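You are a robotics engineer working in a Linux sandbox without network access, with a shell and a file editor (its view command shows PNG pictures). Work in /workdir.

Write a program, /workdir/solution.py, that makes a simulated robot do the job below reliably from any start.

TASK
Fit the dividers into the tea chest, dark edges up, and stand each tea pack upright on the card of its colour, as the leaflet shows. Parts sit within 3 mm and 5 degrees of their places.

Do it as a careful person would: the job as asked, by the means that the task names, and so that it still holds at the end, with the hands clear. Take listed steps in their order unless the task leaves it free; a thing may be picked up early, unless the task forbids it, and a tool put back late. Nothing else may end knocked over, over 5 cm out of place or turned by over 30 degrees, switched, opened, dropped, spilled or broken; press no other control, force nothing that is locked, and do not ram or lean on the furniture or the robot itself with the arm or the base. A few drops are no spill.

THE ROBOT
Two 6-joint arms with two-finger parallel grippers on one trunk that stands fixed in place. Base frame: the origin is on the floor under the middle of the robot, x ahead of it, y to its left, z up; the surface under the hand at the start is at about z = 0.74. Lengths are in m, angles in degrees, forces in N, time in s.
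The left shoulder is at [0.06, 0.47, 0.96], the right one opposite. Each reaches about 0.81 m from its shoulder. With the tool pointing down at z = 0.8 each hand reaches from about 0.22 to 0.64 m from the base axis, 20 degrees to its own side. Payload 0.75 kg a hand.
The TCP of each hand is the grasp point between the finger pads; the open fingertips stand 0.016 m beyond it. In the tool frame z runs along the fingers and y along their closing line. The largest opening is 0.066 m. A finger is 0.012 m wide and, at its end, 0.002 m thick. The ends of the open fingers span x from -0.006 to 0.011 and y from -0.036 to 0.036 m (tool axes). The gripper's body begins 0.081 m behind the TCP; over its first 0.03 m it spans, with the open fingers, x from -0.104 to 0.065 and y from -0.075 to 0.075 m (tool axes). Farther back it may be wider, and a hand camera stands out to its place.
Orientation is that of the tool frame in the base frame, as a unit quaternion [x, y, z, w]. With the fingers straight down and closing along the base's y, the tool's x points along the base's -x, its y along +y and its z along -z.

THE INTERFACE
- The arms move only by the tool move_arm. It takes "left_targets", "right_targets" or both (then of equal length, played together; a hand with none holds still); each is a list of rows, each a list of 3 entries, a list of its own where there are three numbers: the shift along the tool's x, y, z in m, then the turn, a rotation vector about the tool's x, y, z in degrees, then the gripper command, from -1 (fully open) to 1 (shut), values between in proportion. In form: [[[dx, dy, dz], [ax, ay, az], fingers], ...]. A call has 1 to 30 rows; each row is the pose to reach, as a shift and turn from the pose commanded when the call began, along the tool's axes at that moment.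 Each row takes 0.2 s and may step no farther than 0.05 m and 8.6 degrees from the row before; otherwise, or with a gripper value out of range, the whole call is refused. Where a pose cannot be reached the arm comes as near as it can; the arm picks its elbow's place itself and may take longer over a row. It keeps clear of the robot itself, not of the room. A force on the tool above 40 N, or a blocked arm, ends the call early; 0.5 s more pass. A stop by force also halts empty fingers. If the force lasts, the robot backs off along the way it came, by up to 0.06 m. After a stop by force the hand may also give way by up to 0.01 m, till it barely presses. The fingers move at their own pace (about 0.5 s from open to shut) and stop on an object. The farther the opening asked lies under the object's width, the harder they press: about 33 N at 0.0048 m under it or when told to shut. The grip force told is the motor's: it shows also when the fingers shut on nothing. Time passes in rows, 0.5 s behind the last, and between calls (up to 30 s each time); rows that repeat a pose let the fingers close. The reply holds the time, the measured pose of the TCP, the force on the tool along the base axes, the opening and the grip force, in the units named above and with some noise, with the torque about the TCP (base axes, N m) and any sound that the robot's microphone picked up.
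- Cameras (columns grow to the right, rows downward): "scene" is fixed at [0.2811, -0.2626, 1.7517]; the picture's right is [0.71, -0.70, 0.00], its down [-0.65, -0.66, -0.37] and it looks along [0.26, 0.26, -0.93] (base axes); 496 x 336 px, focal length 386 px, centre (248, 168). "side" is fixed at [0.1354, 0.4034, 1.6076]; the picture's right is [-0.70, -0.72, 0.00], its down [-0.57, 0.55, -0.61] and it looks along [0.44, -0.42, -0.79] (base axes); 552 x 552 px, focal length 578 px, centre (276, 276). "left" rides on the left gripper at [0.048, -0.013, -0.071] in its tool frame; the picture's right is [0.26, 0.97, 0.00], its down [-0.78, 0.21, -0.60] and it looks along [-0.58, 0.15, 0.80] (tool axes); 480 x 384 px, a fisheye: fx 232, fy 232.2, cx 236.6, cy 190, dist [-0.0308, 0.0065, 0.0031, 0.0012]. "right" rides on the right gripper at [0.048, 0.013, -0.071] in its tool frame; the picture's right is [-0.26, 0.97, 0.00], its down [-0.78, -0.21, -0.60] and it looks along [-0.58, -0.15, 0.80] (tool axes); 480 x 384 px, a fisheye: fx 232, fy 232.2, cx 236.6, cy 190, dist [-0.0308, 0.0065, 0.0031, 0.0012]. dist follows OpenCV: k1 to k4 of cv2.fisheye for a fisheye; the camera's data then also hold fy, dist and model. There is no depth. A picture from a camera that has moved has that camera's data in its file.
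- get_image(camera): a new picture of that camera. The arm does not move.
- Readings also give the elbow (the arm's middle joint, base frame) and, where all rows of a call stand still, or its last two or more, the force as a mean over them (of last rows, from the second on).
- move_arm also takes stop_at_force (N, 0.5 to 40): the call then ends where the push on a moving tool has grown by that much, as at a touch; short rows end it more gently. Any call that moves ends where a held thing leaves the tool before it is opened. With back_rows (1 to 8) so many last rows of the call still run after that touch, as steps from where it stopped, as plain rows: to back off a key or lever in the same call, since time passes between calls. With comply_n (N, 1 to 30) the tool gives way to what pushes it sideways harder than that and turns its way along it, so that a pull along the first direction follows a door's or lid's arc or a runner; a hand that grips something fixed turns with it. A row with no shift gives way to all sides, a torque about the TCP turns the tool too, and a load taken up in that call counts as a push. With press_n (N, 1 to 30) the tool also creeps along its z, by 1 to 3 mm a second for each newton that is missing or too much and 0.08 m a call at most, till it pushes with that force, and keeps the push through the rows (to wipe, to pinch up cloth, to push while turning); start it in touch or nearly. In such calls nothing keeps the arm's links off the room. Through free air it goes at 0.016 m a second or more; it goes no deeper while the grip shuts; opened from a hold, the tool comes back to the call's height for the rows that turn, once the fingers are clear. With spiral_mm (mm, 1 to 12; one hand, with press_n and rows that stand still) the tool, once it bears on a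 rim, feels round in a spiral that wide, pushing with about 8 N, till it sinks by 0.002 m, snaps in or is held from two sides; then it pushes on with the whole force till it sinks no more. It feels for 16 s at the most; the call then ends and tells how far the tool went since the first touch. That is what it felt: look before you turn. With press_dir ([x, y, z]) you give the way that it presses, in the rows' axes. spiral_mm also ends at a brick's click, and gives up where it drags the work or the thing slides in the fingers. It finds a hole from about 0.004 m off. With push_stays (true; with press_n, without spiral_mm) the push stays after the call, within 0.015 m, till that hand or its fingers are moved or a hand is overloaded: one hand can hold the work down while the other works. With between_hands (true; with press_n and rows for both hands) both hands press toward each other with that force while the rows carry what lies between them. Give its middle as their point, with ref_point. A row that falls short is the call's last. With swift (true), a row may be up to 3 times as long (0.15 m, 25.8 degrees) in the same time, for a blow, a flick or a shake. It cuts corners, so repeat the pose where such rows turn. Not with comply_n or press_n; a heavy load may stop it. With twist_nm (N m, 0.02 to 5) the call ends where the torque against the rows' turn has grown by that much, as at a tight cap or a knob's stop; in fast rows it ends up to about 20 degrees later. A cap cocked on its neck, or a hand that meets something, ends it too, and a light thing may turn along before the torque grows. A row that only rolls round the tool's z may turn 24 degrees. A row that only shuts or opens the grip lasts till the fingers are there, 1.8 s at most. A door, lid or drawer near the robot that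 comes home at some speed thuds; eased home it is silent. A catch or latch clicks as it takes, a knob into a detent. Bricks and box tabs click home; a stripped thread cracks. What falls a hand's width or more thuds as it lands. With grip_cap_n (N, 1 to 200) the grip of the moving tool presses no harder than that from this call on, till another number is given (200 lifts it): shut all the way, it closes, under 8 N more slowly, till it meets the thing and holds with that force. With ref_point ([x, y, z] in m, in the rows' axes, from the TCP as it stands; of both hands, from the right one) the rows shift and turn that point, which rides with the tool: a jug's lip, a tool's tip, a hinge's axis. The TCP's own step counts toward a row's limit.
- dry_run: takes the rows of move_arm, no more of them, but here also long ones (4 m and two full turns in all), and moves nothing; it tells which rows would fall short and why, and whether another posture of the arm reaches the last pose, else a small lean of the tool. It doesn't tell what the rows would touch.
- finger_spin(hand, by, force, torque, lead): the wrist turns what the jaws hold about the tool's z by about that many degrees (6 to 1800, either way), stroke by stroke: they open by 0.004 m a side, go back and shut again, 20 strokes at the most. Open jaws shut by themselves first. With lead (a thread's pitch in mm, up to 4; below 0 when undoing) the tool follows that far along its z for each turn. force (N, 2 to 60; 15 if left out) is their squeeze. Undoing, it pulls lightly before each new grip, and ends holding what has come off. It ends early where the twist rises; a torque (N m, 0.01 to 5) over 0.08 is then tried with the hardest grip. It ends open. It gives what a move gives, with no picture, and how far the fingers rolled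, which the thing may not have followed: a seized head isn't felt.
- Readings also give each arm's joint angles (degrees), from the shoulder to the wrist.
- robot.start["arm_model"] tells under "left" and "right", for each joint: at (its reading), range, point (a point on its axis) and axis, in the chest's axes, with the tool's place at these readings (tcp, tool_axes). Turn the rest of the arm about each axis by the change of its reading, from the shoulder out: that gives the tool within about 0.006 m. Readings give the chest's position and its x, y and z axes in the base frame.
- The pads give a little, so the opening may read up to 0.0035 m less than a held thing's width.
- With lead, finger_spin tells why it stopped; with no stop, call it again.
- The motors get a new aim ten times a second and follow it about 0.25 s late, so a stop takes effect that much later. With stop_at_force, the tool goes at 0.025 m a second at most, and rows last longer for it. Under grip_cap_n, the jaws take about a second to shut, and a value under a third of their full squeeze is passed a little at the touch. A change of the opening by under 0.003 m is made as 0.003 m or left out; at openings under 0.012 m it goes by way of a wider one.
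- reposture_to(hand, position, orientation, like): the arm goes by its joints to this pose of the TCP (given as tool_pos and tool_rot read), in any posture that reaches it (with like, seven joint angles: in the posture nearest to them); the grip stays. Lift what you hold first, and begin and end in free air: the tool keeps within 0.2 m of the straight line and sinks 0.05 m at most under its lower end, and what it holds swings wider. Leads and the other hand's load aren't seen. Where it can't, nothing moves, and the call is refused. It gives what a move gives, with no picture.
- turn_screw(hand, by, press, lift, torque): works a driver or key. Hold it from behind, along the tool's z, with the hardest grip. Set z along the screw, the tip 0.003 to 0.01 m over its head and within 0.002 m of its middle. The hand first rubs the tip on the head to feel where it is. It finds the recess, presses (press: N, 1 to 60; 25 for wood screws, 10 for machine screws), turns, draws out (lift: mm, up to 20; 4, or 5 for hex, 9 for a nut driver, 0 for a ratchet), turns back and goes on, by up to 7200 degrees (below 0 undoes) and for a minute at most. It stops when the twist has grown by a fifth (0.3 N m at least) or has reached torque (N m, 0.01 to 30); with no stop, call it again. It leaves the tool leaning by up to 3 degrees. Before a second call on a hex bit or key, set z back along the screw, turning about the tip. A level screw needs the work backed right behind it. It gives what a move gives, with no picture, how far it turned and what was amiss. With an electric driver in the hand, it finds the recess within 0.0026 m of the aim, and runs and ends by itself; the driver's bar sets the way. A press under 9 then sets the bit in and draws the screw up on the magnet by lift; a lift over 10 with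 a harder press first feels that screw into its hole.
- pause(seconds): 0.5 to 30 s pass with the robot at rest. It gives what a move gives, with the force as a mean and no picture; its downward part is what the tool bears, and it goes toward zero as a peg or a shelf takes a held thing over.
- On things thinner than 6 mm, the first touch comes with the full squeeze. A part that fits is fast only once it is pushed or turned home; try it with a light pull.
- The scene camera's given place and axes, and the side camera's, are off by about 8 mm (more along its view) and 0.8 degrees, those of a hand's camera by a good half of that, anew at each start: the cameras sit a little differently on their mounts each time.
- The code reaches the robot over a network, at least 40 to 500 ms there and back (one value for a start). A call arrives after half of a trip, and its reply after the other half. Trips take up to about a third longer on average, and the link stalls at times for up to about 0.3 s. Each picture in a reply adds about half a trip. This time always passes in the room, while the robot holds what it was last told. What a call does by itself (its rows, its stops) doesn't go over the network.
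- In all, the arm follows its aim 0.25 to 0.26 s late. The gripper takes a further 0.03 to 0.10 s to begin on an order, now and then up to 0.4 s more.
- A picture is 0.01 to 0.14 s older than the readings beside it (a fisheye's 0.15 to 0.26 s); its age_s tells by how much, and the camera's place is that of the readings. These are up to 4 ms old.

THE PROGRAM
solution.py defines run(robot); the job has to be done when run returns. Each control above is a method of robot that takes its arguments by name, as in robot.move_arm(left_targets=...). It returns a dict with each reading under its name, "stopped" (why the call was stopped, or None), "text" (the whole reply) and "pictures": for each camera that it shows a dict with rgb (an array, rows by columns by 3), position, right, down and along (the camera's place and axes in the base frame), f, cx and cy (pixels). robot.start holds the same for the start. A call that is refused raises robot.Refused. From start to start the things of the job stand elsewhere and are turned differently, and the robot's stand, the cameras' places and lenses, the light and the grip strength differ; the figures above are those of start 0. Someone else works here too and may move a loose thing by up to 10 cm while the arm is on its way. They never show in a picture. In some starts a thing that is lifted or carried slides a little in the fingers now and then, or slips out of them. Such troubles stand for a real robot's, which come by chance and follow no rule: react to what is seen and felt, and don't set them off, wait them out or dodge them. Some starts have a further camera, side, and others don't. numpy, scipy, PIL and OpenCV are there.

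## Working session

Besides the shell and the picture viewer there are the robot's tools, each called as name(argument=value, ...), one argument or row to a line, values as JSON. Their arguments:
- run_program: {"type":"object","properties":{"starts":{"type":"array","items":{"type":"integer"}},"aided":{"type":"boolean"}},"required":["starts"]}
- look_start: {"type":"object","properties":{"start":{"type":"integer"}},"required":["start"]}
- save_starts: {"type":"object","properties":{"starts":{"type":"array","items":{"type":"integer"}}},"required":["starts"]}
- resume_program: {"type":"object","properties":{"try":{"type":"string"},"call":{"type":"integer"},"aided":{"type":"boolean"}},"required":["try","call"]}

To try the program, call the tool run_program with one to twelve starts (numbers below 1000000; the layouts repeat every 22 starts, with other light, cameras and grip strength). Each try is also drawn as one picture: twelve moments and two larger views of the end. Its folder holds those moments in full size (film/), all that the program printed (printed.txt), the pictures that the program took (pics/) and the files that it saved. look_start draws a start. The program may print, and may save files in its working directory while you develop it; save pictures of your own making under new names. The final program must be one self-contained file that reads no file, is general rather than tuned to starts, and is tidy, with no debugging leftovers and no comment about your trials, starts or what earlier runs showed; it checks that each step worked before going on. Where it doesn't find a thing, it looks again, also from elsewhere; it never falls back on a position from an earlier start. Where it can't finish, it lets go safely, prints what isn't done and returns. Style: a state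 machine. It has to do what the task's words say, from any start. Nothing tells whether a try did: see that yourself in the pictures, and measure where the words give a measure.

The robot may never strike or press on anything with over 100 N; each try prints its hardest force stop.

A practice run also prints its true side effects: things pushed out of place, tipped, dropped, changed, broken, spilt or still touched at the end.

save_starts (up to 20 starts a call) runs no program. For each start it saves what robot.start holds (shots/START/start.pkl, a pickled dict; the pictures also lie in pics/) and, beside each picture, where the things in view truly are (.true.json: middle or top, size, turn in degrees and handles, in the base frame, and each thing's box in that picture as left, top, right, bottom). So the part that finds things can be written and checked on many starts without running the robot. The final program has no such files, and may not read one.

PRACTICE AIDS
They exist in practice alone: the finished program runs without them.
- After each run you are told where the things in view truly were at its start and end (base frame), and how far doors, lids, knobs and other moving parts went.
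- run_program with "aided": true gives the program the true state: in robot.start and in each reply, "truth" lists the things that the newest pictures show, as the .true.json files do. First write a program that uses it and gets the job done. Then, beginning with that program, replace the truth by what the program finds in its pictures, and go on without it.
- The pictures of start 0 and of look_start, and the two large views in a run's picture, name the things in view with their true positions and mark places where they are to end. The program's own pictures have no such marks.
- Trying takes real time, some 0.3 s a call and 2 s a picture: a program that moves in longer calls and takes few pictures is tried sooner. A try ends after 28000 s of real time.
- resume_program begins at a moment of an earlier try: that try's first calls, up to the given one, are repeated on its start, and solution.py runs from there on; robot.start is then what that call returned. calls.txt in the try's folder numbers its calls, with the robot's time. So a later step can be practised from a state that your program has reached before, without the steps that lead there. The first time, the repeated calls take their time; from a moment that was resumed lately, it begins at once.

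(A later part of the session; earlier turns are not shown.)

```bash
cd /workdir && cat src/40_arm.py src/50_world.py
```

```text
# ---------------------------------------------------------------- the arms

FULL_OPENING = 66.0
FINGERTIPS = offset(3.5, 0, 16)
FINGER_WAIST = np.array([12.0, 0.0, -2.0]) * MM
DOWN = turn("y", 180)
JOINTS = [0, 1, 3, 4, 5, 6]


class Setback(Exception):
    """A step did not work out; the state machine decides how to go on."""


def leaning(degrees):
    """The tool with its fingertips at the origin, pointing down, its wrist tipped toward the camera's side (-x)."""
    return turn("y", -degrees) @ DOWN @ inverse(FINGERTIPS)


class Linkage:
    """Forward and inverse kinematics of one arm."""

    TIGHTEST_ELBOW, STRAIGHTEST_WRIST = 155.0, 11.0

    def __init__(self, start, side):
        model, base = start["arm_model"][side], np.array(start["chest position"])
        self.zero = np.array(model["at"])[JOINTS]
        self.limits = np.array(model["range"], float)[JOINTS]
        self.limits[2, 1], self.limits[4, 0] = self.TIGHTEST_ELBOW, self.STRAIGHTEST_WRIST
        self.points = np.array(model["point"])[JOINTS] + base
        self.axes = unit(np.array(model["axis"])[JOINTS])
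        self.tool = pose(orthonormal(model["tool_axes"]), model["tcp"] + base)
        self.shoulder, self.wrist = self.points[1], carry(inverse(self.tool), self.points[4])
        self.span = np.linalg.norm(self.points[[1, 4]] - self.points[2], axis=1).sum()

    def forward(self, angles):
        frame, points, axes = np.eye(4), [], []
        rotations = Rotation.from_rotvec(self.axes * (angles - self.zero)[:, None], degrees=True).as_matrix()
        for point, axis, rotation in zip(self.points, self.axes, rotations):
            points.append(carry(frame, point))
            axes.append(frame[:3, :3] @ axis)
            frame = frame @ pose(rotation, point - rotation @ point)
        frame = frame @ self.tool
        return frame, np.radians(np.hstack([np.cross(axes, frame[:3, 3] - points), axes])).T

    def solve(self, target, angles):
        for _ in range(25):
            frame, jacobian = self.forward(angles)
            error = np.r_[target[:3, 3] - frame[:3, 3], to_vector(target @ inverse(frame))[3:]]
            if abs(error).max() < 1e-6:
                break
            step = np.linalg.solve(jacobian.T @ jacobian + 1e-9 * np.eye(6), jacobian.T @ error)
            angles = angles + step * min(1.0, 25.0 / abs(step).max())
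        return angles

    def slack(self, target):
        """The degrees that the joints have to spare at a pose; below zero it is out of reach."""
        spare = 250 * (0.99 - np.linalg.norm(carry(target, self.wrist) - self.shoulder) / self.span)
        if spare < 0:
            return spare - 20
        angles = self.solve(target, self.zero)
        return min(spare, *(angles - self.limits[:, 0]), *(self.limits[:, 1] - angles))


class Arm:
    """One arm with its gripper and camera; frame is the pose of its tool.

    The joints read off by a bias, which is found from pictures. Each joint also trails its command
    by a lag that depends on the way it last turned; the lags are learnt from the readings.
    """

    BIAS = 1.2, 0.4, 0.5, 2.5, 2.5, 2.5
    LEAST_TURN = np.array([0.03, 0.05, 0.08, 0.1, 0.12, 0.15])
    LEARNING = [0.45, 0.45, 0.45, 0.15, 0.15, 0.3], [0, 0.3, 0.3, 0.1, 0.1, 0]

    def __init__(self, robot, side):
        self.robot, self.side = robot, side
        self.sign = 1 if side == "left" else -1
        self.linkage = Linkage(robot.start, side)
        self.bias = np.zeros(6)
        self.lag = np.array([[0.2, 1.7, 0.9, 0.07, 0.03, 0.2], [-0.25, 0.25, 0.15, -0.07, -0.03, -0.2]])
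        self.note(robot.start)
        self.command, self.opening = self.frame, FULL_OPENING
        self.told_mount = inverse(self.frame) @ View.told_place(robot.start["pictures"][side])
        self.mount, self.balance = self.told_mount, None

    def read(self, reading, angles):
        self.angles = self.linkage.solve(reading, angles) + self.bias
        self.frame = self.linkage.forward(self.angles)[0]

    def note(self, reply):
        rotation = Rotation.from_quat(reply[f"{self.side}_tool_rot"]).as_matrix()
        self.read(pose(rotation, reply[f"{self.side}_tool_pos"]), np.array(reply[f"{self.side}_joint angles"])[JOINTS])
        self.width = reply[f"{self.side}_width"] / MM
        self.pressing = np.linalg.norm(reply[f"{self.side}_ft_force"]) > 15

    def send(self, commands, **options):
        fingers = float(np.clip(1 - 2 * self.opening / FULL_OPENING, -1, 1))
        for first in range(0, len(commands), 30):
            batch = commands[first:first + 30]
            steps = [to_vector(inverse(self.command) @ command) for command in batch]
            rows = [[step[:3].tolist(), np.degrees(step[3:]).tolist(), fingers] for step in steps]
            reply = self.robot.move_arm(**{f"{self.side}_targets": rows}, **options)
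            self.note(reply)
            self.command = batch[-1]
            if reply["stopped"] or "out of reach" in reply["text"]:
                self.command = self.linkage.forward(self.angles - self.bias)[0]
                if not reply["stopped"]:
                    self.swing(self.linkage.forward(self.angles - self.bias - self.lag.mean(0))[0])
                raise Setback(f"the {self.side} arm stopped: {reply['stopped'] or 'out of reach'}")

    def move(self, *targets, pace=30.0, free=True):
        """Go through the targets in straight lines, at pace mm a row; free means that nothing is touched."""
        commands, start, angles, way = [self.command], self.frame, self.angles, np.zeros(6)
        for target in targets:
            if target is not self.frame and self.linkage.slack(target) < 0:
                raise Setback(f"the {self.side} arm does not reach {target[:3, 3].round(2)}")
            distance, angle = gap(start, target)
            count = int(max(distance / MM / pace, angle / min(7.0, pace / 3))) + 1
            for share in np.arange(1, count + 1) / count:
                following = self.linkage.solve(blend(start, target, share), angles)
                way = np.sign(following - angles) * (abs(following - angles) * count > self.LEAST_TURN)
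                angles = following
                lag = self.lag.mean(0) + way * (self.lag[1] - self.lag[0]) / 2
                last, command = commands[-1], self.linkage.forward(angles - self.bias - lag)[0]
                parts = int(max(np.divide(gap(last, command), (0.048, 8.3)))) + 1
                commands += [blend(last, command, part / parts) for part in range(1, parts + 1)]
            start = target
        self.send(commands[1:] + commands[-1:])
        if free and not self.pressing:
            error = np.clip(self.angles - angles, -1, 1) * abs(way)
            self.lag += error * np.where(way * np.array([[-1], [1]]) > 0, *self.LEARNING)

    def miss(self, target, point=(0, 0, 0)):
        """How far (mm) a point of the tool frame is from where the target has it; height counts less."""
        return np.linalg.norm((carry(self.frame, point) - carry(target, point)) * (1, 1, 0.5)) / MM

    def settle(self, target, tolerance=1.0, point=(0, 0, 0), pace=10.0, tries=4):
        for _ in range(tries):
            if self.miss(target, point) > tolerance:
                self.move(target, pace=pace)
            if self.pressing:
                return self.relax()

    def rise(self, millimetres, pace=15.0):
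        self.move(offset(z=millimetres) @ self.frame, pace=pace)

    def relax(self):
        """Stop pushing."""
        self.move(self.frame, free=False)

    def grip(self, opening, force=None):
        self.opening = opening
        self.send([self.command] * 2, **({"grip_cap_n": force} if force else {}))

    def swing(self, target):
        """Go to the target by the joints, which also makes the commanded pose known."""
        like = np.zeros(7)
        like[JOINTS] = self.linkage.solve(target, self.angles)
        self.note(self.robot.reposture_to(hand=self.side, position=target[:3, 3].tolist(), like=like.tolist(),
                                          orientation=Rotation.from_matrix(target[:3, :3]).as_quat().tolist()))
        self.command = target

    def picture(self):
        return self.robot.get_image(camera=self.side)["pictures"][self.side]

    def look(self):
        picture = self.picture()
        self.read(View.told_place(picture) @ inverse(self.told_mount), self.angles)
        view = View(picture, self.frame @ self.mount, self.balance)
        self.balance = view.balance
        for sign in (-1, 1):
            for part in FINGER_PARTS:
                view.cover(np.add(part, (0, self.width / 2, 0)) * (MM, sign * MM, MM), self.frame)
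        return view

    def find_mount(self):
        """Find how the camera sits on the hand from the outline of the fingers."""
        frame, covariance, quality = np.eye(4), doubt((4, 4, 8), 0.45, self.told_mount), []
        for opening in (FULL_OPENING, 35.0):
            self.grip(opening)
            view = View(self.picture(), self.told_mount, np.ones(3))
            fit = Fit(view, lambda eye: finger_shape(self.width), frame, covariance)
            frame, covariance = fit.frame, fit.covariance
            quality.append(fit.quality)
        if min(quality) < 0.6:
            raise Setback(f"the {self.side} fingers are not to be seen")
        self.mount = inverse(frame) @ self.told_mount

    def correct(self, bias):
        self.bias, self.angles = self.bias + bias, self.angles + bias
        self.frame = self.linkage.forward(self.angles)[0]


def find_biases(arms, sightings):
    """Correct the arms by sightings (arm, angles, pose in the tool frame) of one thing; returns the thing's pose."""
    def thing(values):
        return shift(*values[12:14], TABLE) @ turn("z", values[14])

    def errors(values):
        biases = dict(zip(arms, values[:12].reshape(2, 6)))
        misses = [to_vector(seen @ inverse(thing(values)) @ arm.linkage.forward(angles + biases[arm])[0])
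                  for arm, angles, seen in sightings]
        return np.r_[np.ravel(misses / np.repeat([0.7 * MM, np.radians(0.15)], 3)), values[:12] / np.tile(Arm.BIAS, 2)]

    result = least_squares(errors, np.r_[np.zeros(12), np.mean(BENCH[:2]), 0, 0])
    if abs(result.fun).max() > 10:
        raise Setback("the views of the chest do not agree")
    for arm, bias in zip(arms, result.x[:12].reshape(2, 6)):
        arm.correct(bias)
    return thing(result.x)


# ---------------------------------------------------------------- what is where

class Thing:
    """A thing and its pose. It moves along with its carrier: a hand, a tray, the holder or the chest."""

    def __init__(self, name, shape, layers=None, level=0.0):
        self.name, self.shape, self.layers = name, shape, layers
        self.level = TABLE + level * MM
        self.solid = shape(None)
        self.carrier, self.local, self.astray = None, None, False

    @property
    def frame(self):
        return self.local if self.carrier is None else self.carrier.frame @ self.local

    @frame.setter
    def frame(self, frame):
        self.local = frame if self.carrier is None else inverse(self.carrier.frame) @ frame

    def ride(self, carrier):
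        frame = self.frame
        self.carrier = carrier
        self.frame = frame

    def standing(self):
        return shift(*self.frame[:2, 3], self.level) @ turn("z", heading(self.frame))


class Part(Thing):
    """A thing that goes into the chest; seat is its place there, origin where it was picked up."""

    def __init__(self, name, shape, colour, size, seat=None):
        super().__init__(name, shape, box_layers(colour, size), TRAY_FLOOR)
        self.colour, self.size, self.middle = colour, size, offset(z=size[2] / 2)
        self.seat, self.origin, self.checked = seat, None, False

    def lying(self):
        return self.frame[2, 2] < 0.75

    def error(self):
        """How far (mm) its middle is from its place in the chest; 5 degrees count as 3 mm."""
        distance, angle = gap(self.local @ self.middle, self.seat @ self.middle)
        return max(distance / MM, 0.6 * angle)


class Divider(Part):
    WIDTH, OPENING, RELEASE, FORCE, DEPTH, LIFT, TOLERANCE = THICKNESS, 30.0, 18.0, 200, 24.0, 72.0, 2.6
    LEANS, PLAY = (5, 10, 15, 20, 25), ((1.5, 1.5, 1), (2, 0.3, 1))
    ATTITUDES = np.eye(4), turn("x", 90), turn("x", -90)

    def __init__(self, name, length, seat):
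        size = np.array([length, THICKNESS, DIVIDER_TOP])
        super().__init__(f"{name} divider", lambda eye: divider_shape(length, eye), "wood", size, seat)
        self.length = length

    def hold(self, lean, depth=DEPTH):
        return offset(-PITCH / 2, 0, DIVIDER_TOP - depth) @ leaning(lean)

    def flat_holds(self):
        """The ways to take it across its height while it lies on a face."""
        face = self.middle @ turn("x", -90 * np.sign(self.frame[2, 1]))
        for x, lean, end, spin in product((PITCH / 2, self.length / 2 - 9), (0, 25), (-1, 1), (0, 180)):
            yield face @ offset(end * x, 0, -2.5) @ turn("y", end * lean) @ turn("z", spin) @ leaning(0)


class Pack(Part):
    WIDTH, OPENING, RELEASE, FORCE, DEPTH, LIFT, TOLERANCE = PACK[1], 54.0, 39.0, 10, 25.0, 110.0, 2.0
    LEANS, PLAY = range(10, 46, 4), ((2, 2, 0.3), (0.3, 0.3, 2))
    ATTITUDES = np.eye(4), turn("x", 90), turn("y", 90)
    TIPPED = (20, 0), (30, 0), (40, 0), (40, 180), (50, 180)

    def __init__(self, colour):
        super().__init__(f"{colour} pack", lambda eye: pack_shape(colour, eye), colour, PACK)

    def hold(self, lean, depth=DEPTH):
        return offset(0.5 * depth * np.tan(np.radians(lean)), 0, PACK[2] - depth) @ leaning(lean)

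    def upper_face(self):
        """While it lies: the frame of its upper face, with x toward the pack's top, and that face's width."""
        beds = (self.middle @ turn("z", angle) @ turn("y", -90) for angle in range(0, 360, 90))
        bed = max(beds, key=lambda bed: (self.frame @ bed)[2, 2])
        _, width, height = PACK @ abs(bed[:3, :3])
        return bed @ offset(z=height / 2), width

    def swap_ends(self):
        self.local = self.local @ offset(z=PACK[2]) @ turn("x", 180)


def corners(half_x, half_y, height):
    return np.array([(x, y, z) for z in (0, height) for x in (-half_x, half_x) for y in (-half_y, half_y)]) * MM


class World:
    """The things of the job, and the ways to find them in pictures."""

    def __init__(self):
        self.chest = Thing("chest", chest_shape, chest_layers())
        self.holder = Thing("divider holder", holder_shape, holder_layers(), TRAY_FLOOR)
        self.divider_tray = Thing("divider tray", tray_shape, tray_layers())
        self.tea_tray = Thing("tea tray", tray_shape, tray_layers())
        self.dividers = [Divider("long", LONG, offset(z=FLOOR) @ turn("z", -90))]
        for name, y in ("middle", 0), ("right", -PITCH), ("left", PITCH):
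            self.dividers.append(Divider(name, SHORT, offset(0, y, FLOOR)))
        self.packs = [Pack(colour) for colour in COLOURS]
        self.fixtures = fixtures_shape()
        self.random = np.random.default_rng(0)

    def things(self):
        return [self.chest, self.holder, self.divider_tray, self.tea_tray, *self.dividers, *self.packs]

    def surroundings(self, thing, frame):
        """The solid of the other things near a frame, measured from that frame."""
        shape = Shape()
        for other in self.things():
            if thing not in (other, other.carrier) and gap(frame, other.frame)[0] < 0.25:
                shape.add(other.solid, inverse(frame) @ other.frame, edges=False)
        return shape

    def room(self, thing, tool, opening):
        """The gap (mm) between a hand that takes the thing and everything else."""
        obstacles = self.surroundings(thing, tool).add(self.fixtures, inverse(tool))
        return obstacles.distance(hand_points(opening)).min() / MM

    def survey(self, view):
        """Find everything roughly in a picture of the whole bench."""
        def find(thing, area, least, step):
            frame, score = search(view, thing.layers, thing.level, area, range(-90, 90, step))
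            if score > least:
                thing.frame = frame
            elif thing.frame is None:
                raise Setback(f"the {thing.name} was not found")

        find(self.chest, BENCH, 0.45, 3)
        view.cover(corners(CHEST_X, CHEST_Y, CHEST_TOP), self.chest.frame)
        find(self.holder, BENCH, 0.35, 3)
        find(self.divider_tray, around(self.holder.frame[:2, 3], 0.07), 0.0, 3)
        view.cover(corners(HOLDER_X, LONG / 2, HOLDER_FLOOR + DIVIDER_TOP), self.holder.frame)
        for pack in self.packs:
            find(pack, BENCH, 0.25, 10)
        find(self.tea_tray, around(np.median([pack.frame[:2, 3] for pack in self.packs], axis=0), 0.1), -1.0, 3)
        for divider, x in zip(self.dividers, HOLDER_SLOTS[::-1]):
            divider.carrier, divider.local = self.holder, offset(x, 0, HOLDER_FLOOR) @ turn("z", -90)

    def fit(self, view, thing, frame, covariance, loaded=True):
        """Fit a thing's outline; with loaded, the edges of the parts that it carries count too."""
        def outline(eye):
            shape = thing.shape(eye).add(self.surroundings(thing, frame), np.eye(4))
            for part in self.dividers + self.packs:
                if part.carrier is thing:
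                    seen = part.shape(carry(inverse(part.local), eye)) if part in self.packs else part.solid
                    shape.add(seen, part.local, loaded)
            return shape

        return Fit(view, outline, frame, covariance)

    def fit_widely(self, view, thing, frame, covariance, starts):
        """The best of several fits that start from poses scattered by the covariance."""
        steps = self.random.multivariate_normal(np.zeros(6), covariance, starts)
        fits = (self.fit(view, thing, frame @ from_vector(step), covariance / 4) for step in steps)
        return max(fits, key=lambda fit: fit.quality)

    def locate(self, view, thing, rough=False):
        """Find a standing thing near its last place or, failing that, anywhere within 12 cm of it."""
        def guesses():
            yield start
            headings = heading(start) + np.arange(-90, 90, 6)
            found, score = search(view, thing.layers, thing.level, around(start[:2, 3], 0.12), headings)
            if score > 0.2:
                yield found
            if thing in (self.chest, self.holder):
                yield from [best.frame @ offset(*step) for step in ((0, PITCH), (0, -PITCH), (PITCH, 0), (-PITCH, 0))]

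        wide = doubt(12, 3) if rough else doubt((10, 10, 2), (0.6, 0.6, 8 if thing in self.packs else 3))
        start = thing.frame if rough else thing.standing()
        best = self.fit(view, thing, start, doubt(8, 1) if rough else doubt(2, (0.5, 0.5, 1)))
        for guess in guesses():
            if best.quality > 0.75:
                break
            fit = self.fit(view, thing, guess, wide)
            best = fit if fit.quality > best.quality + 0.02 else best
        if best.quality < (0.7 if rough else 0.5):
            raise Setback(f"the {thing.name} is not to be seen")
        thing.frame = best.frame

    def follow_chest(self, view):
        """Keep track of the chest while a held part hides most of it."""
        close, wide = (self.fit(view, self.chest, self.chest.frame, doubt(*play, offset(z=LINING_TOP)), loaded=False)
                       for play in (((1, 1, 0.6), (0.15, 0.15, 0.4)), (2.5, (0.3, 0.3, 0.6))))
        fit = wide if wide.quality > close.quality + 0.08 else close
        if fit.found > 0.62 * fit.count:
            self.chest.frame = fit.frame
        elif fit.count > 50:
            self.locate(view, self.chest)

    def find(self, view, thing):
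        """Find a thing again: standing free, in the chest, in the holder, or astray."""
        if thing.carrier is None and not thing.astray:
            return self.locate(view, thing)
        if thing.carrier is self.chest:
            self.follow_chest(view)
        if thing.carrier is self.holder:
            self.locate(view, self.holder)
        seated = thing.carrier in (self.chest, self.holder)
        fit = self.fit(view, thing, thing.frame, doubt(*thing.PLAY) if seated else doubt(2, 1.5, thing.middle))
        if not seated and fit.quality < 0.6:
            fit = self.fit_widely(view, thing, thing.frame, doubt(4, 3, thing.middle), 12)
        if fit.quality < 0.5:
            raise Setback(f"the {thing.name} is not where it was")
        thing.frame = fit.frame

    def landings(self, view, part, reach):
        """The poses in which a part may have come down near its last place, judged by its colour."""
        view, area = deepcopy(view), around(part.frame[:2, 3], reach)
        if part in self.dividers:
            for thing in {self.holder, *self.dividers} - {part}:
                for frame, low, high in thing.solid.boxes:
                    view.cover(list(product(*zip(low, high))), thing.frame @ frame, 1)
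        for attitude, level in product(part.ATTITUDES, (TRAY_FLOOR, TRAY_FLOOR + HOLDER_TOP, CHEST_TOP)):
            size = abs(attitude[:3, :3]) @ part.size
            found, score = search(view, box_layers(part.colour, size), TABLE + level * MM, area, range(-90, 90, 6))
            if score > 0.1:
                yield found @ offset(z=size[2] / 2) @ attitude @ inverse(part.middle)

    def seek(self, views, part, reach):
        """Find a lost part: the pose on which the views agree best, and where no other part is."""
        def agreement(frame, covariance=doubt(0.7, 0.5)):
            if self.surroundings(part, frame @ part.middle @ offset(15)).distance(np.zeros(3)) < 0.2 * part.WIDTH * MM:
                return 0.0
            return np.mean([self.fit(view, part, frame, covariance).quality for view in views])

        def refined(frame):
            covariance = doubt(5, (10, 3, 3), part.middle)
            for view in views:
                fit = self.fit(view, part, frame, covariance)
                frame, covariance = fit.frame, 4 * fit.covariance + doubt(1, 1)
            return agreement(frame), frame

        seat = self.chest.frame @ part.seat
        guesses = [part.frame, part.origin, seat, *self.landings(views[0], part, reach)]
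        found = [refined(guess) for guess in guesses if guess is not None]
        for view, rank in product(2 * views, (0, 1, 2)):
            found.sort(key=lambda entry: -entry[0])
            quality, best = found[0]
            if quality < 0.8:
                found.append(refined(self.fit_widely(view, part, found[rank][1], doubt(12, 10, part.middle), 10).frame))
        self.dev = quality  # DEV
        fell_back = part.origin is not None and np.less(gap(best, part.origin), (0.02, 10)).all()
        if agreement(seat, doubt(*part.PLAY)) > max(0.55, quality - 0.08):
            part.carrier, part.local = self.chest, part.seat
        elif quality > (0.45 if fell_back else 0.62):
            part.carrier, part.local, part.astray = None, best, True
        else:
            raise Setback(f"the {part.name} was not found")

    def locate_held(self, view, part):
        """Find how a part sits between the fingers, where it can slide and swing."""
        swing = np.degrees(np.arctan2(-part.local[2, 0], part.local[0, 0]))
        part.local = shift(part.local[0, 3], 0, part.local[2, 3]) @ turn("y", swing)
        tips = inverse(part.local) @ FINGERTIPS
        best = self.fit(view, part, part.frame, doubt((0.7, 0.3, 0.7), (0.4, 0.7, 0.4), tips))
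        if best.quality < 0.85:
            slid = max((self.fit(view, part, part.frame @ offset(x, 0, z), doubt((2.5, 0.4, 4), (0.5, 5, 0.5), tips))
                        for x, z in product((-5, 0, 5), (0, -6, -12))), key=lambda fit: fit.quality)
            best = slid if slid.quality > best.quality + 0.08 else best
        if best.quality < 0.35:
            raise Setback(f"the {part.name} is not to be seen in the hand")
        part.frame = best.frame

    def colours(self, view, solid, frame, points):
        """The colours of those points of a frame that neither the solid nor the fingers hide."""
        shape = Shape().add(solid, np.eye(4), edges=False)
        shape.points, pixels = points, view.pixels(points, frame)[None]
        shown = shape.visible(carry(inverse(frame), view.place[:3, 3])) & (view.sample(view.free, pixels)[0] > 0)
        return view.sample(view.rgb, pixels)[0, shown]

    def lettering(self, view, pack):
        """How much the middle of a pack's top differs from its sides, or None if it is hidden."""
        solid = self.surroundings(pack, pack.frame).add(pack.solid, np.eye(4))
        bands = [self.colours(view, solid, pack.frame, patch(22, 2, PACK[2], at=(0, y))) for y in (0, -10, 10)]
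        if min(map(len, bands)) < 15:
            return None
        middle, *sides = (band.mean(0) for band in bands)
        return np.linalg.norm(middle - np.mean(sides, 0)) / np.linalg.norm(middle + 10)

    def read_cards(self, views):
        """Give each pack the compartment whose card has its colour; views are (view, pose of the chest)."""
        scores = []
        for compartment in COMPARTMENTS:
            card = patch(CARD_X - 4, CARD_Y - 4, FLOOR, at=compartment)
            colours = np.vstack([self.colours(view, self.chest.solid, frame, card) for view, frame in views])
            if not len(colours):
                raise Setback("a card is not to be seen")
            scores.append([likeness([colours], pack.colour).mean() for pack in self.packs])
        self.packs = [self.packs[index] for index in linear_sum_assignment(scores, maximize=True)[1]]
        for pack, compartment in zip(self.packs, COMPARTMENTS):
            pack.seat = offset(*compartment, FLOOR)
```

```bash
cd /workdir && cat src/60_skills.py
```

```text
# ---------------------------------------------------------------- handling

CLEAR = TABLE + 0.13
WORK_X = 0.325
SEAT_DEPTH = LINING_TOP - FLOOR
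STANDING_ROOM = (0.26, 0.62, -0.46, -0.02)
# The way (x, y, z, roll) round a pack that fills the whole opening: one finger goes down first and shoves it along.
STRADDLE = ((-3, 5, 12, 12), (-3, 5, -8, 12), (-3, -2, -8, 12), (-3, -9, -8, 0), (15, -10, -22, 0))


def ease(arm, *targets):
    """The least slack of the joints at these poses; more than a few degrees is worth nothing."""
    return min(7.0, *map(arm.linkage.slack, targets))


def within_reach(arm, target):
    """The target, drawn toward the shoulder if that gives the joints some slack."""
    way = unit(arm.linkage.shoulder[:2] - target[:2, 3])
    drawn = (shift(*pull * way) @ target for pull in np.arange(0, 0.25, 0.008))
    return next((frame for frame in drawn if arm.linkage.slack(frame) >= 4), target)


def lifted(arm, frame, height):
    return within_reach(arm, shift(z=max(0.0, height - frame[2, 3])) @ frame)


def lift_clear(arm, height=CLEAR, pace=12.0):
    arm.move(lifted(arm, arm.frame, height), pace=pace)


def travel(arm, target, height=CLEAR, pace=40.0):
    """Go to the target, crossing the bench at this height or above and turning the way that suits the joints."""
    start, end = lifted(arm, arm.frame, height), lifted(arm, target, height)
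    middle = arm.linkage.forward((arm.angles + arm.linkage.solve(end, arm.linkage.zero)) / 2)[0]
    middle[:3, 3] = (start + end)[:3, 3] / 2
    turning = [within_reach(arm, middle)] if gap(start, end)[1] > 45 else []
    arm.move(start, *turning, end, target, pace=pace)


def park(arm):
    """Take the hand out of the way to its own side, in two stages if the robot finds no way in one."""
    place = shift(0.22, arm.sign * 0.62, 1.0) @ DOWN
    try:
        arm.swing(place)
    except arm.robot.Refused:
        travel(arm, shift(0.12, -arm.sign * 0.15) @ place)
        arm.swing(place)


def hover(world, arm, thing, hold, height):
    """Go above a thing and find it from there."""
    travel(arm, within_reach(arm, offset(z=height) @ thing.frame @ hold))
    world.find(arm.look(), thing)


def shut(arm, thing, width, force):
    arm.grip(0.0, force)
    if abs(arm.width - width) > 4.5:
        raise Setback(f"the fingers missed the {thing.name}")


def descend(world, arm, thing, hold, width, force, height):
    """Come down on a thing, looking at the height (mm) and at the bottom, and shut the fingers on it."""
    for level, tolerance in (offset(z=height), 3.0), (np.eye(4), 2.0):
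        arm.settle(level @ thing.frame @ hold, tolerance - 0.7)
        world.find(arm.look(), thing)
        if arm.miss(level @ thing.frame @ hold) > 15:
            raise Setback(f"the {thing.name} has moved")
        arm.settle(level @ thing.frame @ hold, tolerance)
    if arm.miss(thing.frame @ hold) > 5:
        raise Setback(f"the fingers do not get round the {thing.name}")
    shut(arm, thing, width, force)


def grasp(world, arm, thing, hold, width, opening, force, heights):
    arm.opening = opening
    hover(world, arm, thing, hold, heights[0])
    descend(world, arm, thing, hold, width, force, heights[1])


def choose_hold(world, arm, part):
    """The best way to hold an upright part, which is the same from either end."""
    def merit(choice):
        frame, hold = choice
        targets = [offset(z=height) @ place @ hold
                   for place in (frame, world.chest.frame @ part.seat) for height in (0, 55)]
        cramp = min(0.0, world.room(part, frame @ hold, part.OPENING) - 1)
        return ease(arm, *targets) + 2 * cramp - gap(frame, part.frame)[1] / 45

    part.frame, hold = max(product([part.frame, part.frame @ turn("z", 180)], map(part.hold, part.LEANS)), key=merit)
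    return hold


def easiest_hold(arm, part, frame, depth=16.0):
    holds = (part.hold(lean, depth) for lean in part.LEANS)
    return max(holds, key=lambda hold: ease(arm, frame @ hold, offset(z=55) @ frame @ hold))


def pick(world, arm, part):
    """Take an upright part and lift it clear of its neighbours."""
    arm.opening = part.OPENING
    for _ in range(3):
        hold = choose_hold(world, arm, part)
        expected = part.frame
        hover(world, arm, part, hold, part.DEPTH + 55)
        if np.less(gap(expected, part.frame), (0.012, 12)).all():
            break
    descend(world, arm, part, hold, part.WIDTH, part.FORCE, part.DEPTH + 12)
    part.origin = part.frame
    part.ride(arm)
    arm.move(offset(z=25) @ arm.frame, within_reach(arm, offset(z=part.LIFT) @ arm.frame), pace=12.0)


def pick_flat(world, arm, divider, attempt):
    """Take a divider that has fallen on its face, in another way at each attempt."""
    def merit(hold):
        tool = offset(z=4) @ divider.frame @ hold
        return ease(arm, tool, offset(z=45) @ tool) + 2 * min(5.0, world.room(divider, tool, opening))

    opening = DIVIDER_TOP + 9
    hold = sorted(divider.flat_holds(), key=merit, reverse=True)[2 * attempt]
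    grasp(world, arm, divider, hold, DIVIDER_TOP, opening, divider.FORCE, (70, 25))
    divider.origin = divider.frame
    divider.ride(arm)
    lift_clear(arm)


def hand_over(world, left, right, divider):
    """The right hand takes, by its faces, a divider that the left one holds across its height."""
    if inverse(divider.local)[0, 3] < 0:
        divider.local = divider.local @ turn("z", 180)
    if divider.length == LONG:
        divider.seat = offset(z=FLOOR) @ turn("z", 90)
    held, hold = inverse(divider.local), easiest_hold(right, divider, world.chest.frame @ divider.seat, divider.DEPTH)
    meetings = (shift(WORK_X, 0, CLEAR + 0.1) @ turn("xyz", angles) @ turn("z", flip) for flip, *angles
                in product((0, 180), (30, 45, 60), (-20, 0, 20), range(-60, 61, 20)))
    meeting = max(meetings, key=lambda frame: min(left.linkage.slack(frame @ held), right.linkage.slack(frame @ hold)))
    travel(left, meeting @ held, meeting[2, 3], pace=25.0)
    try:
        right.opening = divider.OPENING
        travel(right, divider.frame @ offset(z=70) @ hold)
        for height in (35, 0):
            world.find(right.look(), divider)
            right.settle(divider.frame @ offset(z=height) @ hold)
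        shut(right, divider, divider.WIDTH, divider.FORCE)
        divider.ride(right)
    finally:
        free = left if divider.carrier is right else right
        free.grip(FULL_OPENING)
        free.move(free.frame @ offset(z=-70), pace=12.0)
        park(free)


def find_top(world, arm, pack):
    """Tell the ends of a lying pack apart, the nearer one first: only its top bears lettering."""
    if carry(inverse(pack.frame), arm.linkage.shoulder)[2] < 0:
        pack.swap_ends()
    for _ in range(2):
        face = pack.frame @ pack.upper_face()[0]
        place = shift(*face[:2, 3], max(CLEAR - 0.02, face[2, 3] + 0.03)) @ turn("z", heading(face) + 180)
        travel(arm, within_reach(arm, max((place @ offset(2 * lean - 120) @ leaning(lean) for lean in (20, 5, -10)),
                                          key=lambda tool: ease(arm, tool))), CLEAR + 0.05)
        view = arm.look()
        world.find(view, pack)
        lettering = world.lettering(view, pack)
        print("lettering", pack.name, lettering)  # DEV
        if lettering is None or lettering < 0.11:
            pack.swap_ends()
        if lettering is not None:
            return
    raise Setback(f"the ends of the {pack.name} are hidden")


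def pick_toppled(world, arm, pack, attempt):
    """Take a lying pack with the wrist tipped toward its top, in another way at each attempt."""
    def hold(grip, x=15, y=0, z=-22, roll=0):
        (lean, spin), side = grip
        pivot = offset(0, side * FULL_OPENING / 2)
        rolled = offset(x, side * y, z) @ pivot @ turn("x", -side * roll) @ inverse(pivot)
        return face @ rolled @ turn("y", lean) @ turn("z", spin) @ leaning(0)

    def merit(grip):
        tools = [pack.frame @ hold(grip, *step) for step in path]
        room = min(8.0, *(world.room(pack, tool, arm.opening) for tool in tools))
        return ease(arm, *tools, offset(z=120) @ tools[-1]) + 2 * room + grip[0][0] / 20

    arm.opening = FULL_OPENING
    find_top(world, arm, pack)
    face, width = pack.upper_face()
    tight = width > pack.OPENING
    arm.opening, path = (FULL_OPENING, STRADDLE) if tight else (pack.OPENING, [()])
    grips = [grip for grip in product(pack.TIPPED, (-1, 1) if tight else (1,)) if merit(grip) > 0]
    if not grips:
        raise Setback(f"the {pack.name} cannot be taken where it lies")
    grip = sorted(grips, key=merit, reverse=True)[attempt % len(grips)]
    print("grip", grip, merit(grip))  # DEV
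    hover(world, arm, pack, hold(grip), 75)
    if tight:
        arm.settle(pack.frame @ hold(grip, *path[0]), 1.5)
        world.find(arm.look(), pack)
        arm.move(*(pack.frame @ hold(grip, *step) for step in path), pace=3.0, free=False)
        shut(arm, pack, width, 2 * pack.FORCE)  # from a lighter grip, opening would be too small a change
        pack.frame = arm.frame @ inverse(hold(grip))
    else:
        descend(world, arm, pack, hold(grip), width, pack.FORCE, 35)
    pack.origin = pack.frame
    pack.ride(arm)
    lift_clear(arm, CLEAR + 0.05)


def stand_up(world, arm, pack):
    """Stand a pack that is held sideways on a free spot."""
    def free(spot):
        room = np.min(world.surroundings(pack, spot).distance(patch(50, 50, 8))) / MM
        return room > 4 and ease(arm, spot @ pack.hold(22)) > 5

    def merit(frame):
        tool = frame @ inverse(pack.local)
        room = min(20.0, world.room(pack, tool, FULL_OPENING))
        return ease(arm, tool, offset(z=120) @ tool) + room - gap(tool, arm.frame)[1] / 45

    world.find(arm.look(), pack)
    spots = filter(free, (shift(*point) for point in grid(STANDING_ROOM, pack.level, 0.04).reshape(-1, 3)))
    frame = max((spot @ turn("z", yaw) for spot in spots for yaw in range(0, 360, 30)), key=merit, default=None)
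    if frame is None:
        raise Setback(f"there is no room to stand the {pack.name} up")
    print("stand", frame[:3, 3].round(2), heading(frame), merit(frame))  # DEV
    put_down(arm, pack, frame)
    pack.astray = False


def put_down(arm, part, frame):
    target = frame @ inverse(part.local)
    travel(arm, within_reach(arm, offset(z=50) @ target), CLEAR + 0.05, pace=25.0)
    arm.settle(offset(z=15) @ target)
    arm.move(target, pace=4.0, free=False)
    part.ride(None)
    release(arm, arm.width + 12, 60)


def release(arm, opening, rise):
    arm.grip(opening)
    arm.rise(rise, pace=8.0)


def drag(world, arm, thing, goal):
    """Slide a thing that is held by its wall to the goal."""
    target = goal @ inverse(thing.standing()) @ arm.frame
    aim = target
    for _ in range(3):
        if np.linalg.norm((target - arm.frame)[:2, 3]) > 5 * MM:
            arm.move(aim, pace=10.0, free=False)
            aim = shift(*np.clip((target - arm.frame)[:2, 3], -0.025, 0.025)) @ aim
    thing.frame = shift(*(arm.frame - target)[:2, 3]) @ goal
    arm.relax()
    release(arm, 30.0, 70)
    world.locate(arm.look(), thing)


def push(arm, chest, home):
    """Push the chest home with both fingertips. It runs the way that it points, so it is steered."""
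    start = chest.standing()
    way = carry(inverse(home), start[:3, 3])
    bearing = np.clip(np.degrees(np.arctan2(-way[1], max(-0.9 * way[0], 0.02))), -20, 20)
    fingers = offset(-CHEST_X - 3, 0, 45)
    arm.settle(within_reach(arm, start @ offset(-10, 0, 25) @ fingers @ leaning(20)), 3)
    arm.move(within_reach(arm, start @ offset(-10) @ fingers @ leaning(20)), pace=8.0)
    path = [home @ shift(*share * way) @ turn("z", bearing) @ offset(10) @ fingers @ leaning(lean)
            for share, lean in ((0.8, 23), (0.0, 35))]
    arm.move(*(within_reach(arm, target) for target in path), pace=8.0, free=False)
    chest.frame = arm.frame @ inverse(fingers @ leaning(35))
    arm.move(offset(-10) @ arm.frame, offset(-30, 0, 80) @ arm.frame, pace=10.0, free=False)


class Fitting:
    """A part in a hand on its way into its seat; poses are the part's, measured from that seat."""

    def __init__(self, world, arm, part):
        self.world, self.arm, self.part = world, arm, part

    def tool(self, place):
        return self.world.chest.frame @ self.part.seat @ place @ inverse(self.part.local)

    def place(self):
        return inverse(self.world.chest.frame @ self.part.seat) @ self.part.frame

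    def look(self):
        if self.arm.width < self.part.WIDTH - 5:
            raise Setback(f"the {self.part.name} has slipped out")
        view = self.arm.look()
        self.world.locate_held(view, self.part)
        self.world.follow_chest(view)

    def settle(self, place, tolerance, point=(0, 0, 0)):
        self.arm.settle(self.tool(place), tolerance, carry(self.part.local, point), pace=6.0)

    def feel(self, *places, pace=2.0):
        self.arm.move(*map(self.tool, places), pace=pace, free=False)

    def stir(self, top, bottom, radius):
        """Go down in small circles, so that edges that meet slip past each other."""
        angles = np.radians(np.arange(0, 720, 45))
        self.feel(*(offset(radius * np.cos(angle), radius * np.sin(angle), height)
                    for angle, height in zip(angles, np.linspace(top, bottom, len(angles)))), offset(z=bottom))

    def let_go(self):
        self.part.carrier, self.part.local = self.world.chest, self.part.seat
        release(self.arm, self.part.RELEASE, 60)

    def take_again(self):
        arm, part = self.arm, self.part
        hold = easiest_hold(arm, part, part.frame)
        grasp(self.world, arm, part, hold, part.WIDTH, part.RELEASE + 3, part.FORCE, (55, 22))
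        part.ride(arm)


class DividerFitting(Fitting):
    """One lower corner goes into its slot first; then the divider swings down into the other."""

    ENTRY = SEAT_DEPTH - 10

    def cornered(self, x, y, z, lift, swing=0.0):
        """The near lower corner at x, y, z, the far one higher by lift and aside by swing (all in mm)."""
        half = self.part.length / 2
        pitch, yaw = np.degrees(np.arcsin(np.array([lift, swing]) / self.part.length))
        return offset(x - half, y, z) @ turn("z", yaw) @ turn("y", -pitch) @ offset(half)

    def ends(self):
        """How far the two lower corners are from their seats, in mm."""
        points = np.outer((-0.5, 0.5), (self.part.length * MM, 0, 0))
        return (carry(self.place(), points) - points) / MM

    def run(self):
        above = self.cornered(10, 0, SEAT_DEPTH + 20, 32)
        travel(self.arm, self.tool(above), CLEAR, pace=25.0)
        self.look()
        self.settle(above, 2.0)
        self.enter_near_slot()
        self.enter_far_slot()
        self.feel(offset(z=self.ENTRY - 2), offset(z=14), pace=3.0)
        self.finish()

    def enter_near_slot(self):
        """Press the corner to the lining and sweep it across the slot; the slot's floor shows how far it reaches."""
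        for sweep, leeway in (1.5, 3.3), (3.0, 4.0), (4.5, 8.0):
            self.settle(self.cornered(10, 0, self.ENTRY, 32), 1.0, (-self.part.length / 2 * MM, 0, 0))
            path = ((3, 0), (1, sweep), (0, -sweep), (0.5 - sweep, sweep / 2), (0.5 - sweep, 0))
            self.feel(*(self.cornered(x, y, self.ENTRY, 32) for x, y in path))
            self.look()
            x, y, _ = self.ends()[0]
            if x < leeway and abs(y) < 2:
                self.part.local = self.part.local @ offset(min(0.0, 2.0 - x))
                return
        raise Setback(f"the {self.part.name} does not enter its first slot")

    def enter_far_slot(self):
        for sweep in (2.0, 3.5, 5.0):
            path = ((12, 0), (8, 0), (7, sweep), (5, -sweep), (4, sweep / 2), (2, 0))
            self.feel(*(self.cornered(0.5 - sweep, 0, self.ENTRY, lift, swing) for lift, swing in path))
            self.look()
            if self.ends()[:, 2].max() < SEAT_DEPTH - 3:
                return
        raise Setback(f"the {self.part.name} does not enter its second slot")

    def finish(self):
        """Push the divider home, stirring where it catches; the last millimetres are checked once it is let go."""
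        for radius, leeway in (0.0, 2), (1.5, 5), (2.5, 8), (3.5, 11):
            height = self.ends()[:, 2].mean()
            if radius or height > 19:
                self.stir(height - 3, height - 10, max(radius, 1.5))
            if self.ends()[:, 2].mean() < 19:
                self.feel(offset(z=-4), pace=3.0)
            self.look()
            if self.ends()[:, 2].mean() < leeway:
                return self.arm.relax()
        raise Setback(f"the {self.part.name} does not go home")


class PackFitting(Fitting):
    """A pack goes straight down. It drifts a little as the fingers open, so it is aimed off by that much."""

    AIM = offset(0.7, -0.4)

    def run(self):
        above = within_reach(self.arm, self.tool(offset(-8, -8, PACK[2] + 14)))
        travel(self.arm, above, self.arm.frame[2, 3], pace=25.0)
        self.look()
        self.enter()
        self.finish()

    def enter(self):
        """Go below the rim. A pack that catches on an edge tips in the fingers, toward the side where there is room."""
        aim = np.zeros(2)
        for _ in range(4):
            self.settle(offset(*aim, SEAT_DEPTH + 9), 1.5)
            self.look()
            self.settle(offset(*aim, SEAT_DEPTH + 7), 1.2)
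            self.feel(offset(*aim, SEAT_DEPTH - 12), pace=4.0)
            if self.place()[2, 3] > (SEAT_DEPTH - 5) * MM:
                self.stir(SEAT_DEPTH - 3, SEAT_DEPTH - 12, 2.5)
            self.look()
            height, tilt = gap(self.place(), np.eye(4))
            if height / MM + tilt < SEAT_DEPTH - 5:
                return
            aim = np.clip(aim + 25 * self.place()[:2, 2], -3, 3)
        raise Setback(f"the {self.part.name} does not enter its compartment")

    def finish(self):
        """Lower the pack till it nearly stands, or till the fingers fill the gap to a neighbour."""
        height = 2.0
        if any(pack.carrier is self.world.chest and gap(pack.seat, self.part.seat)[0] < 1.1 * PITCH * MM
               for pack in self.world.packs):
            height = max(height, PACK[2] - carry(inverse(self.part.local), FINGER_WAIST)[2] / MM)
        self.feel(offset(z=height + 3), pace=5.0)
        for _ in range(3):
            self.look()
            self.settle(self.AIM @ offset(z=height), 0.8)
            if np.linalg.norm((self.place() - self.AIM)[:2, 3]) < 1.2 * MM:
                return
```

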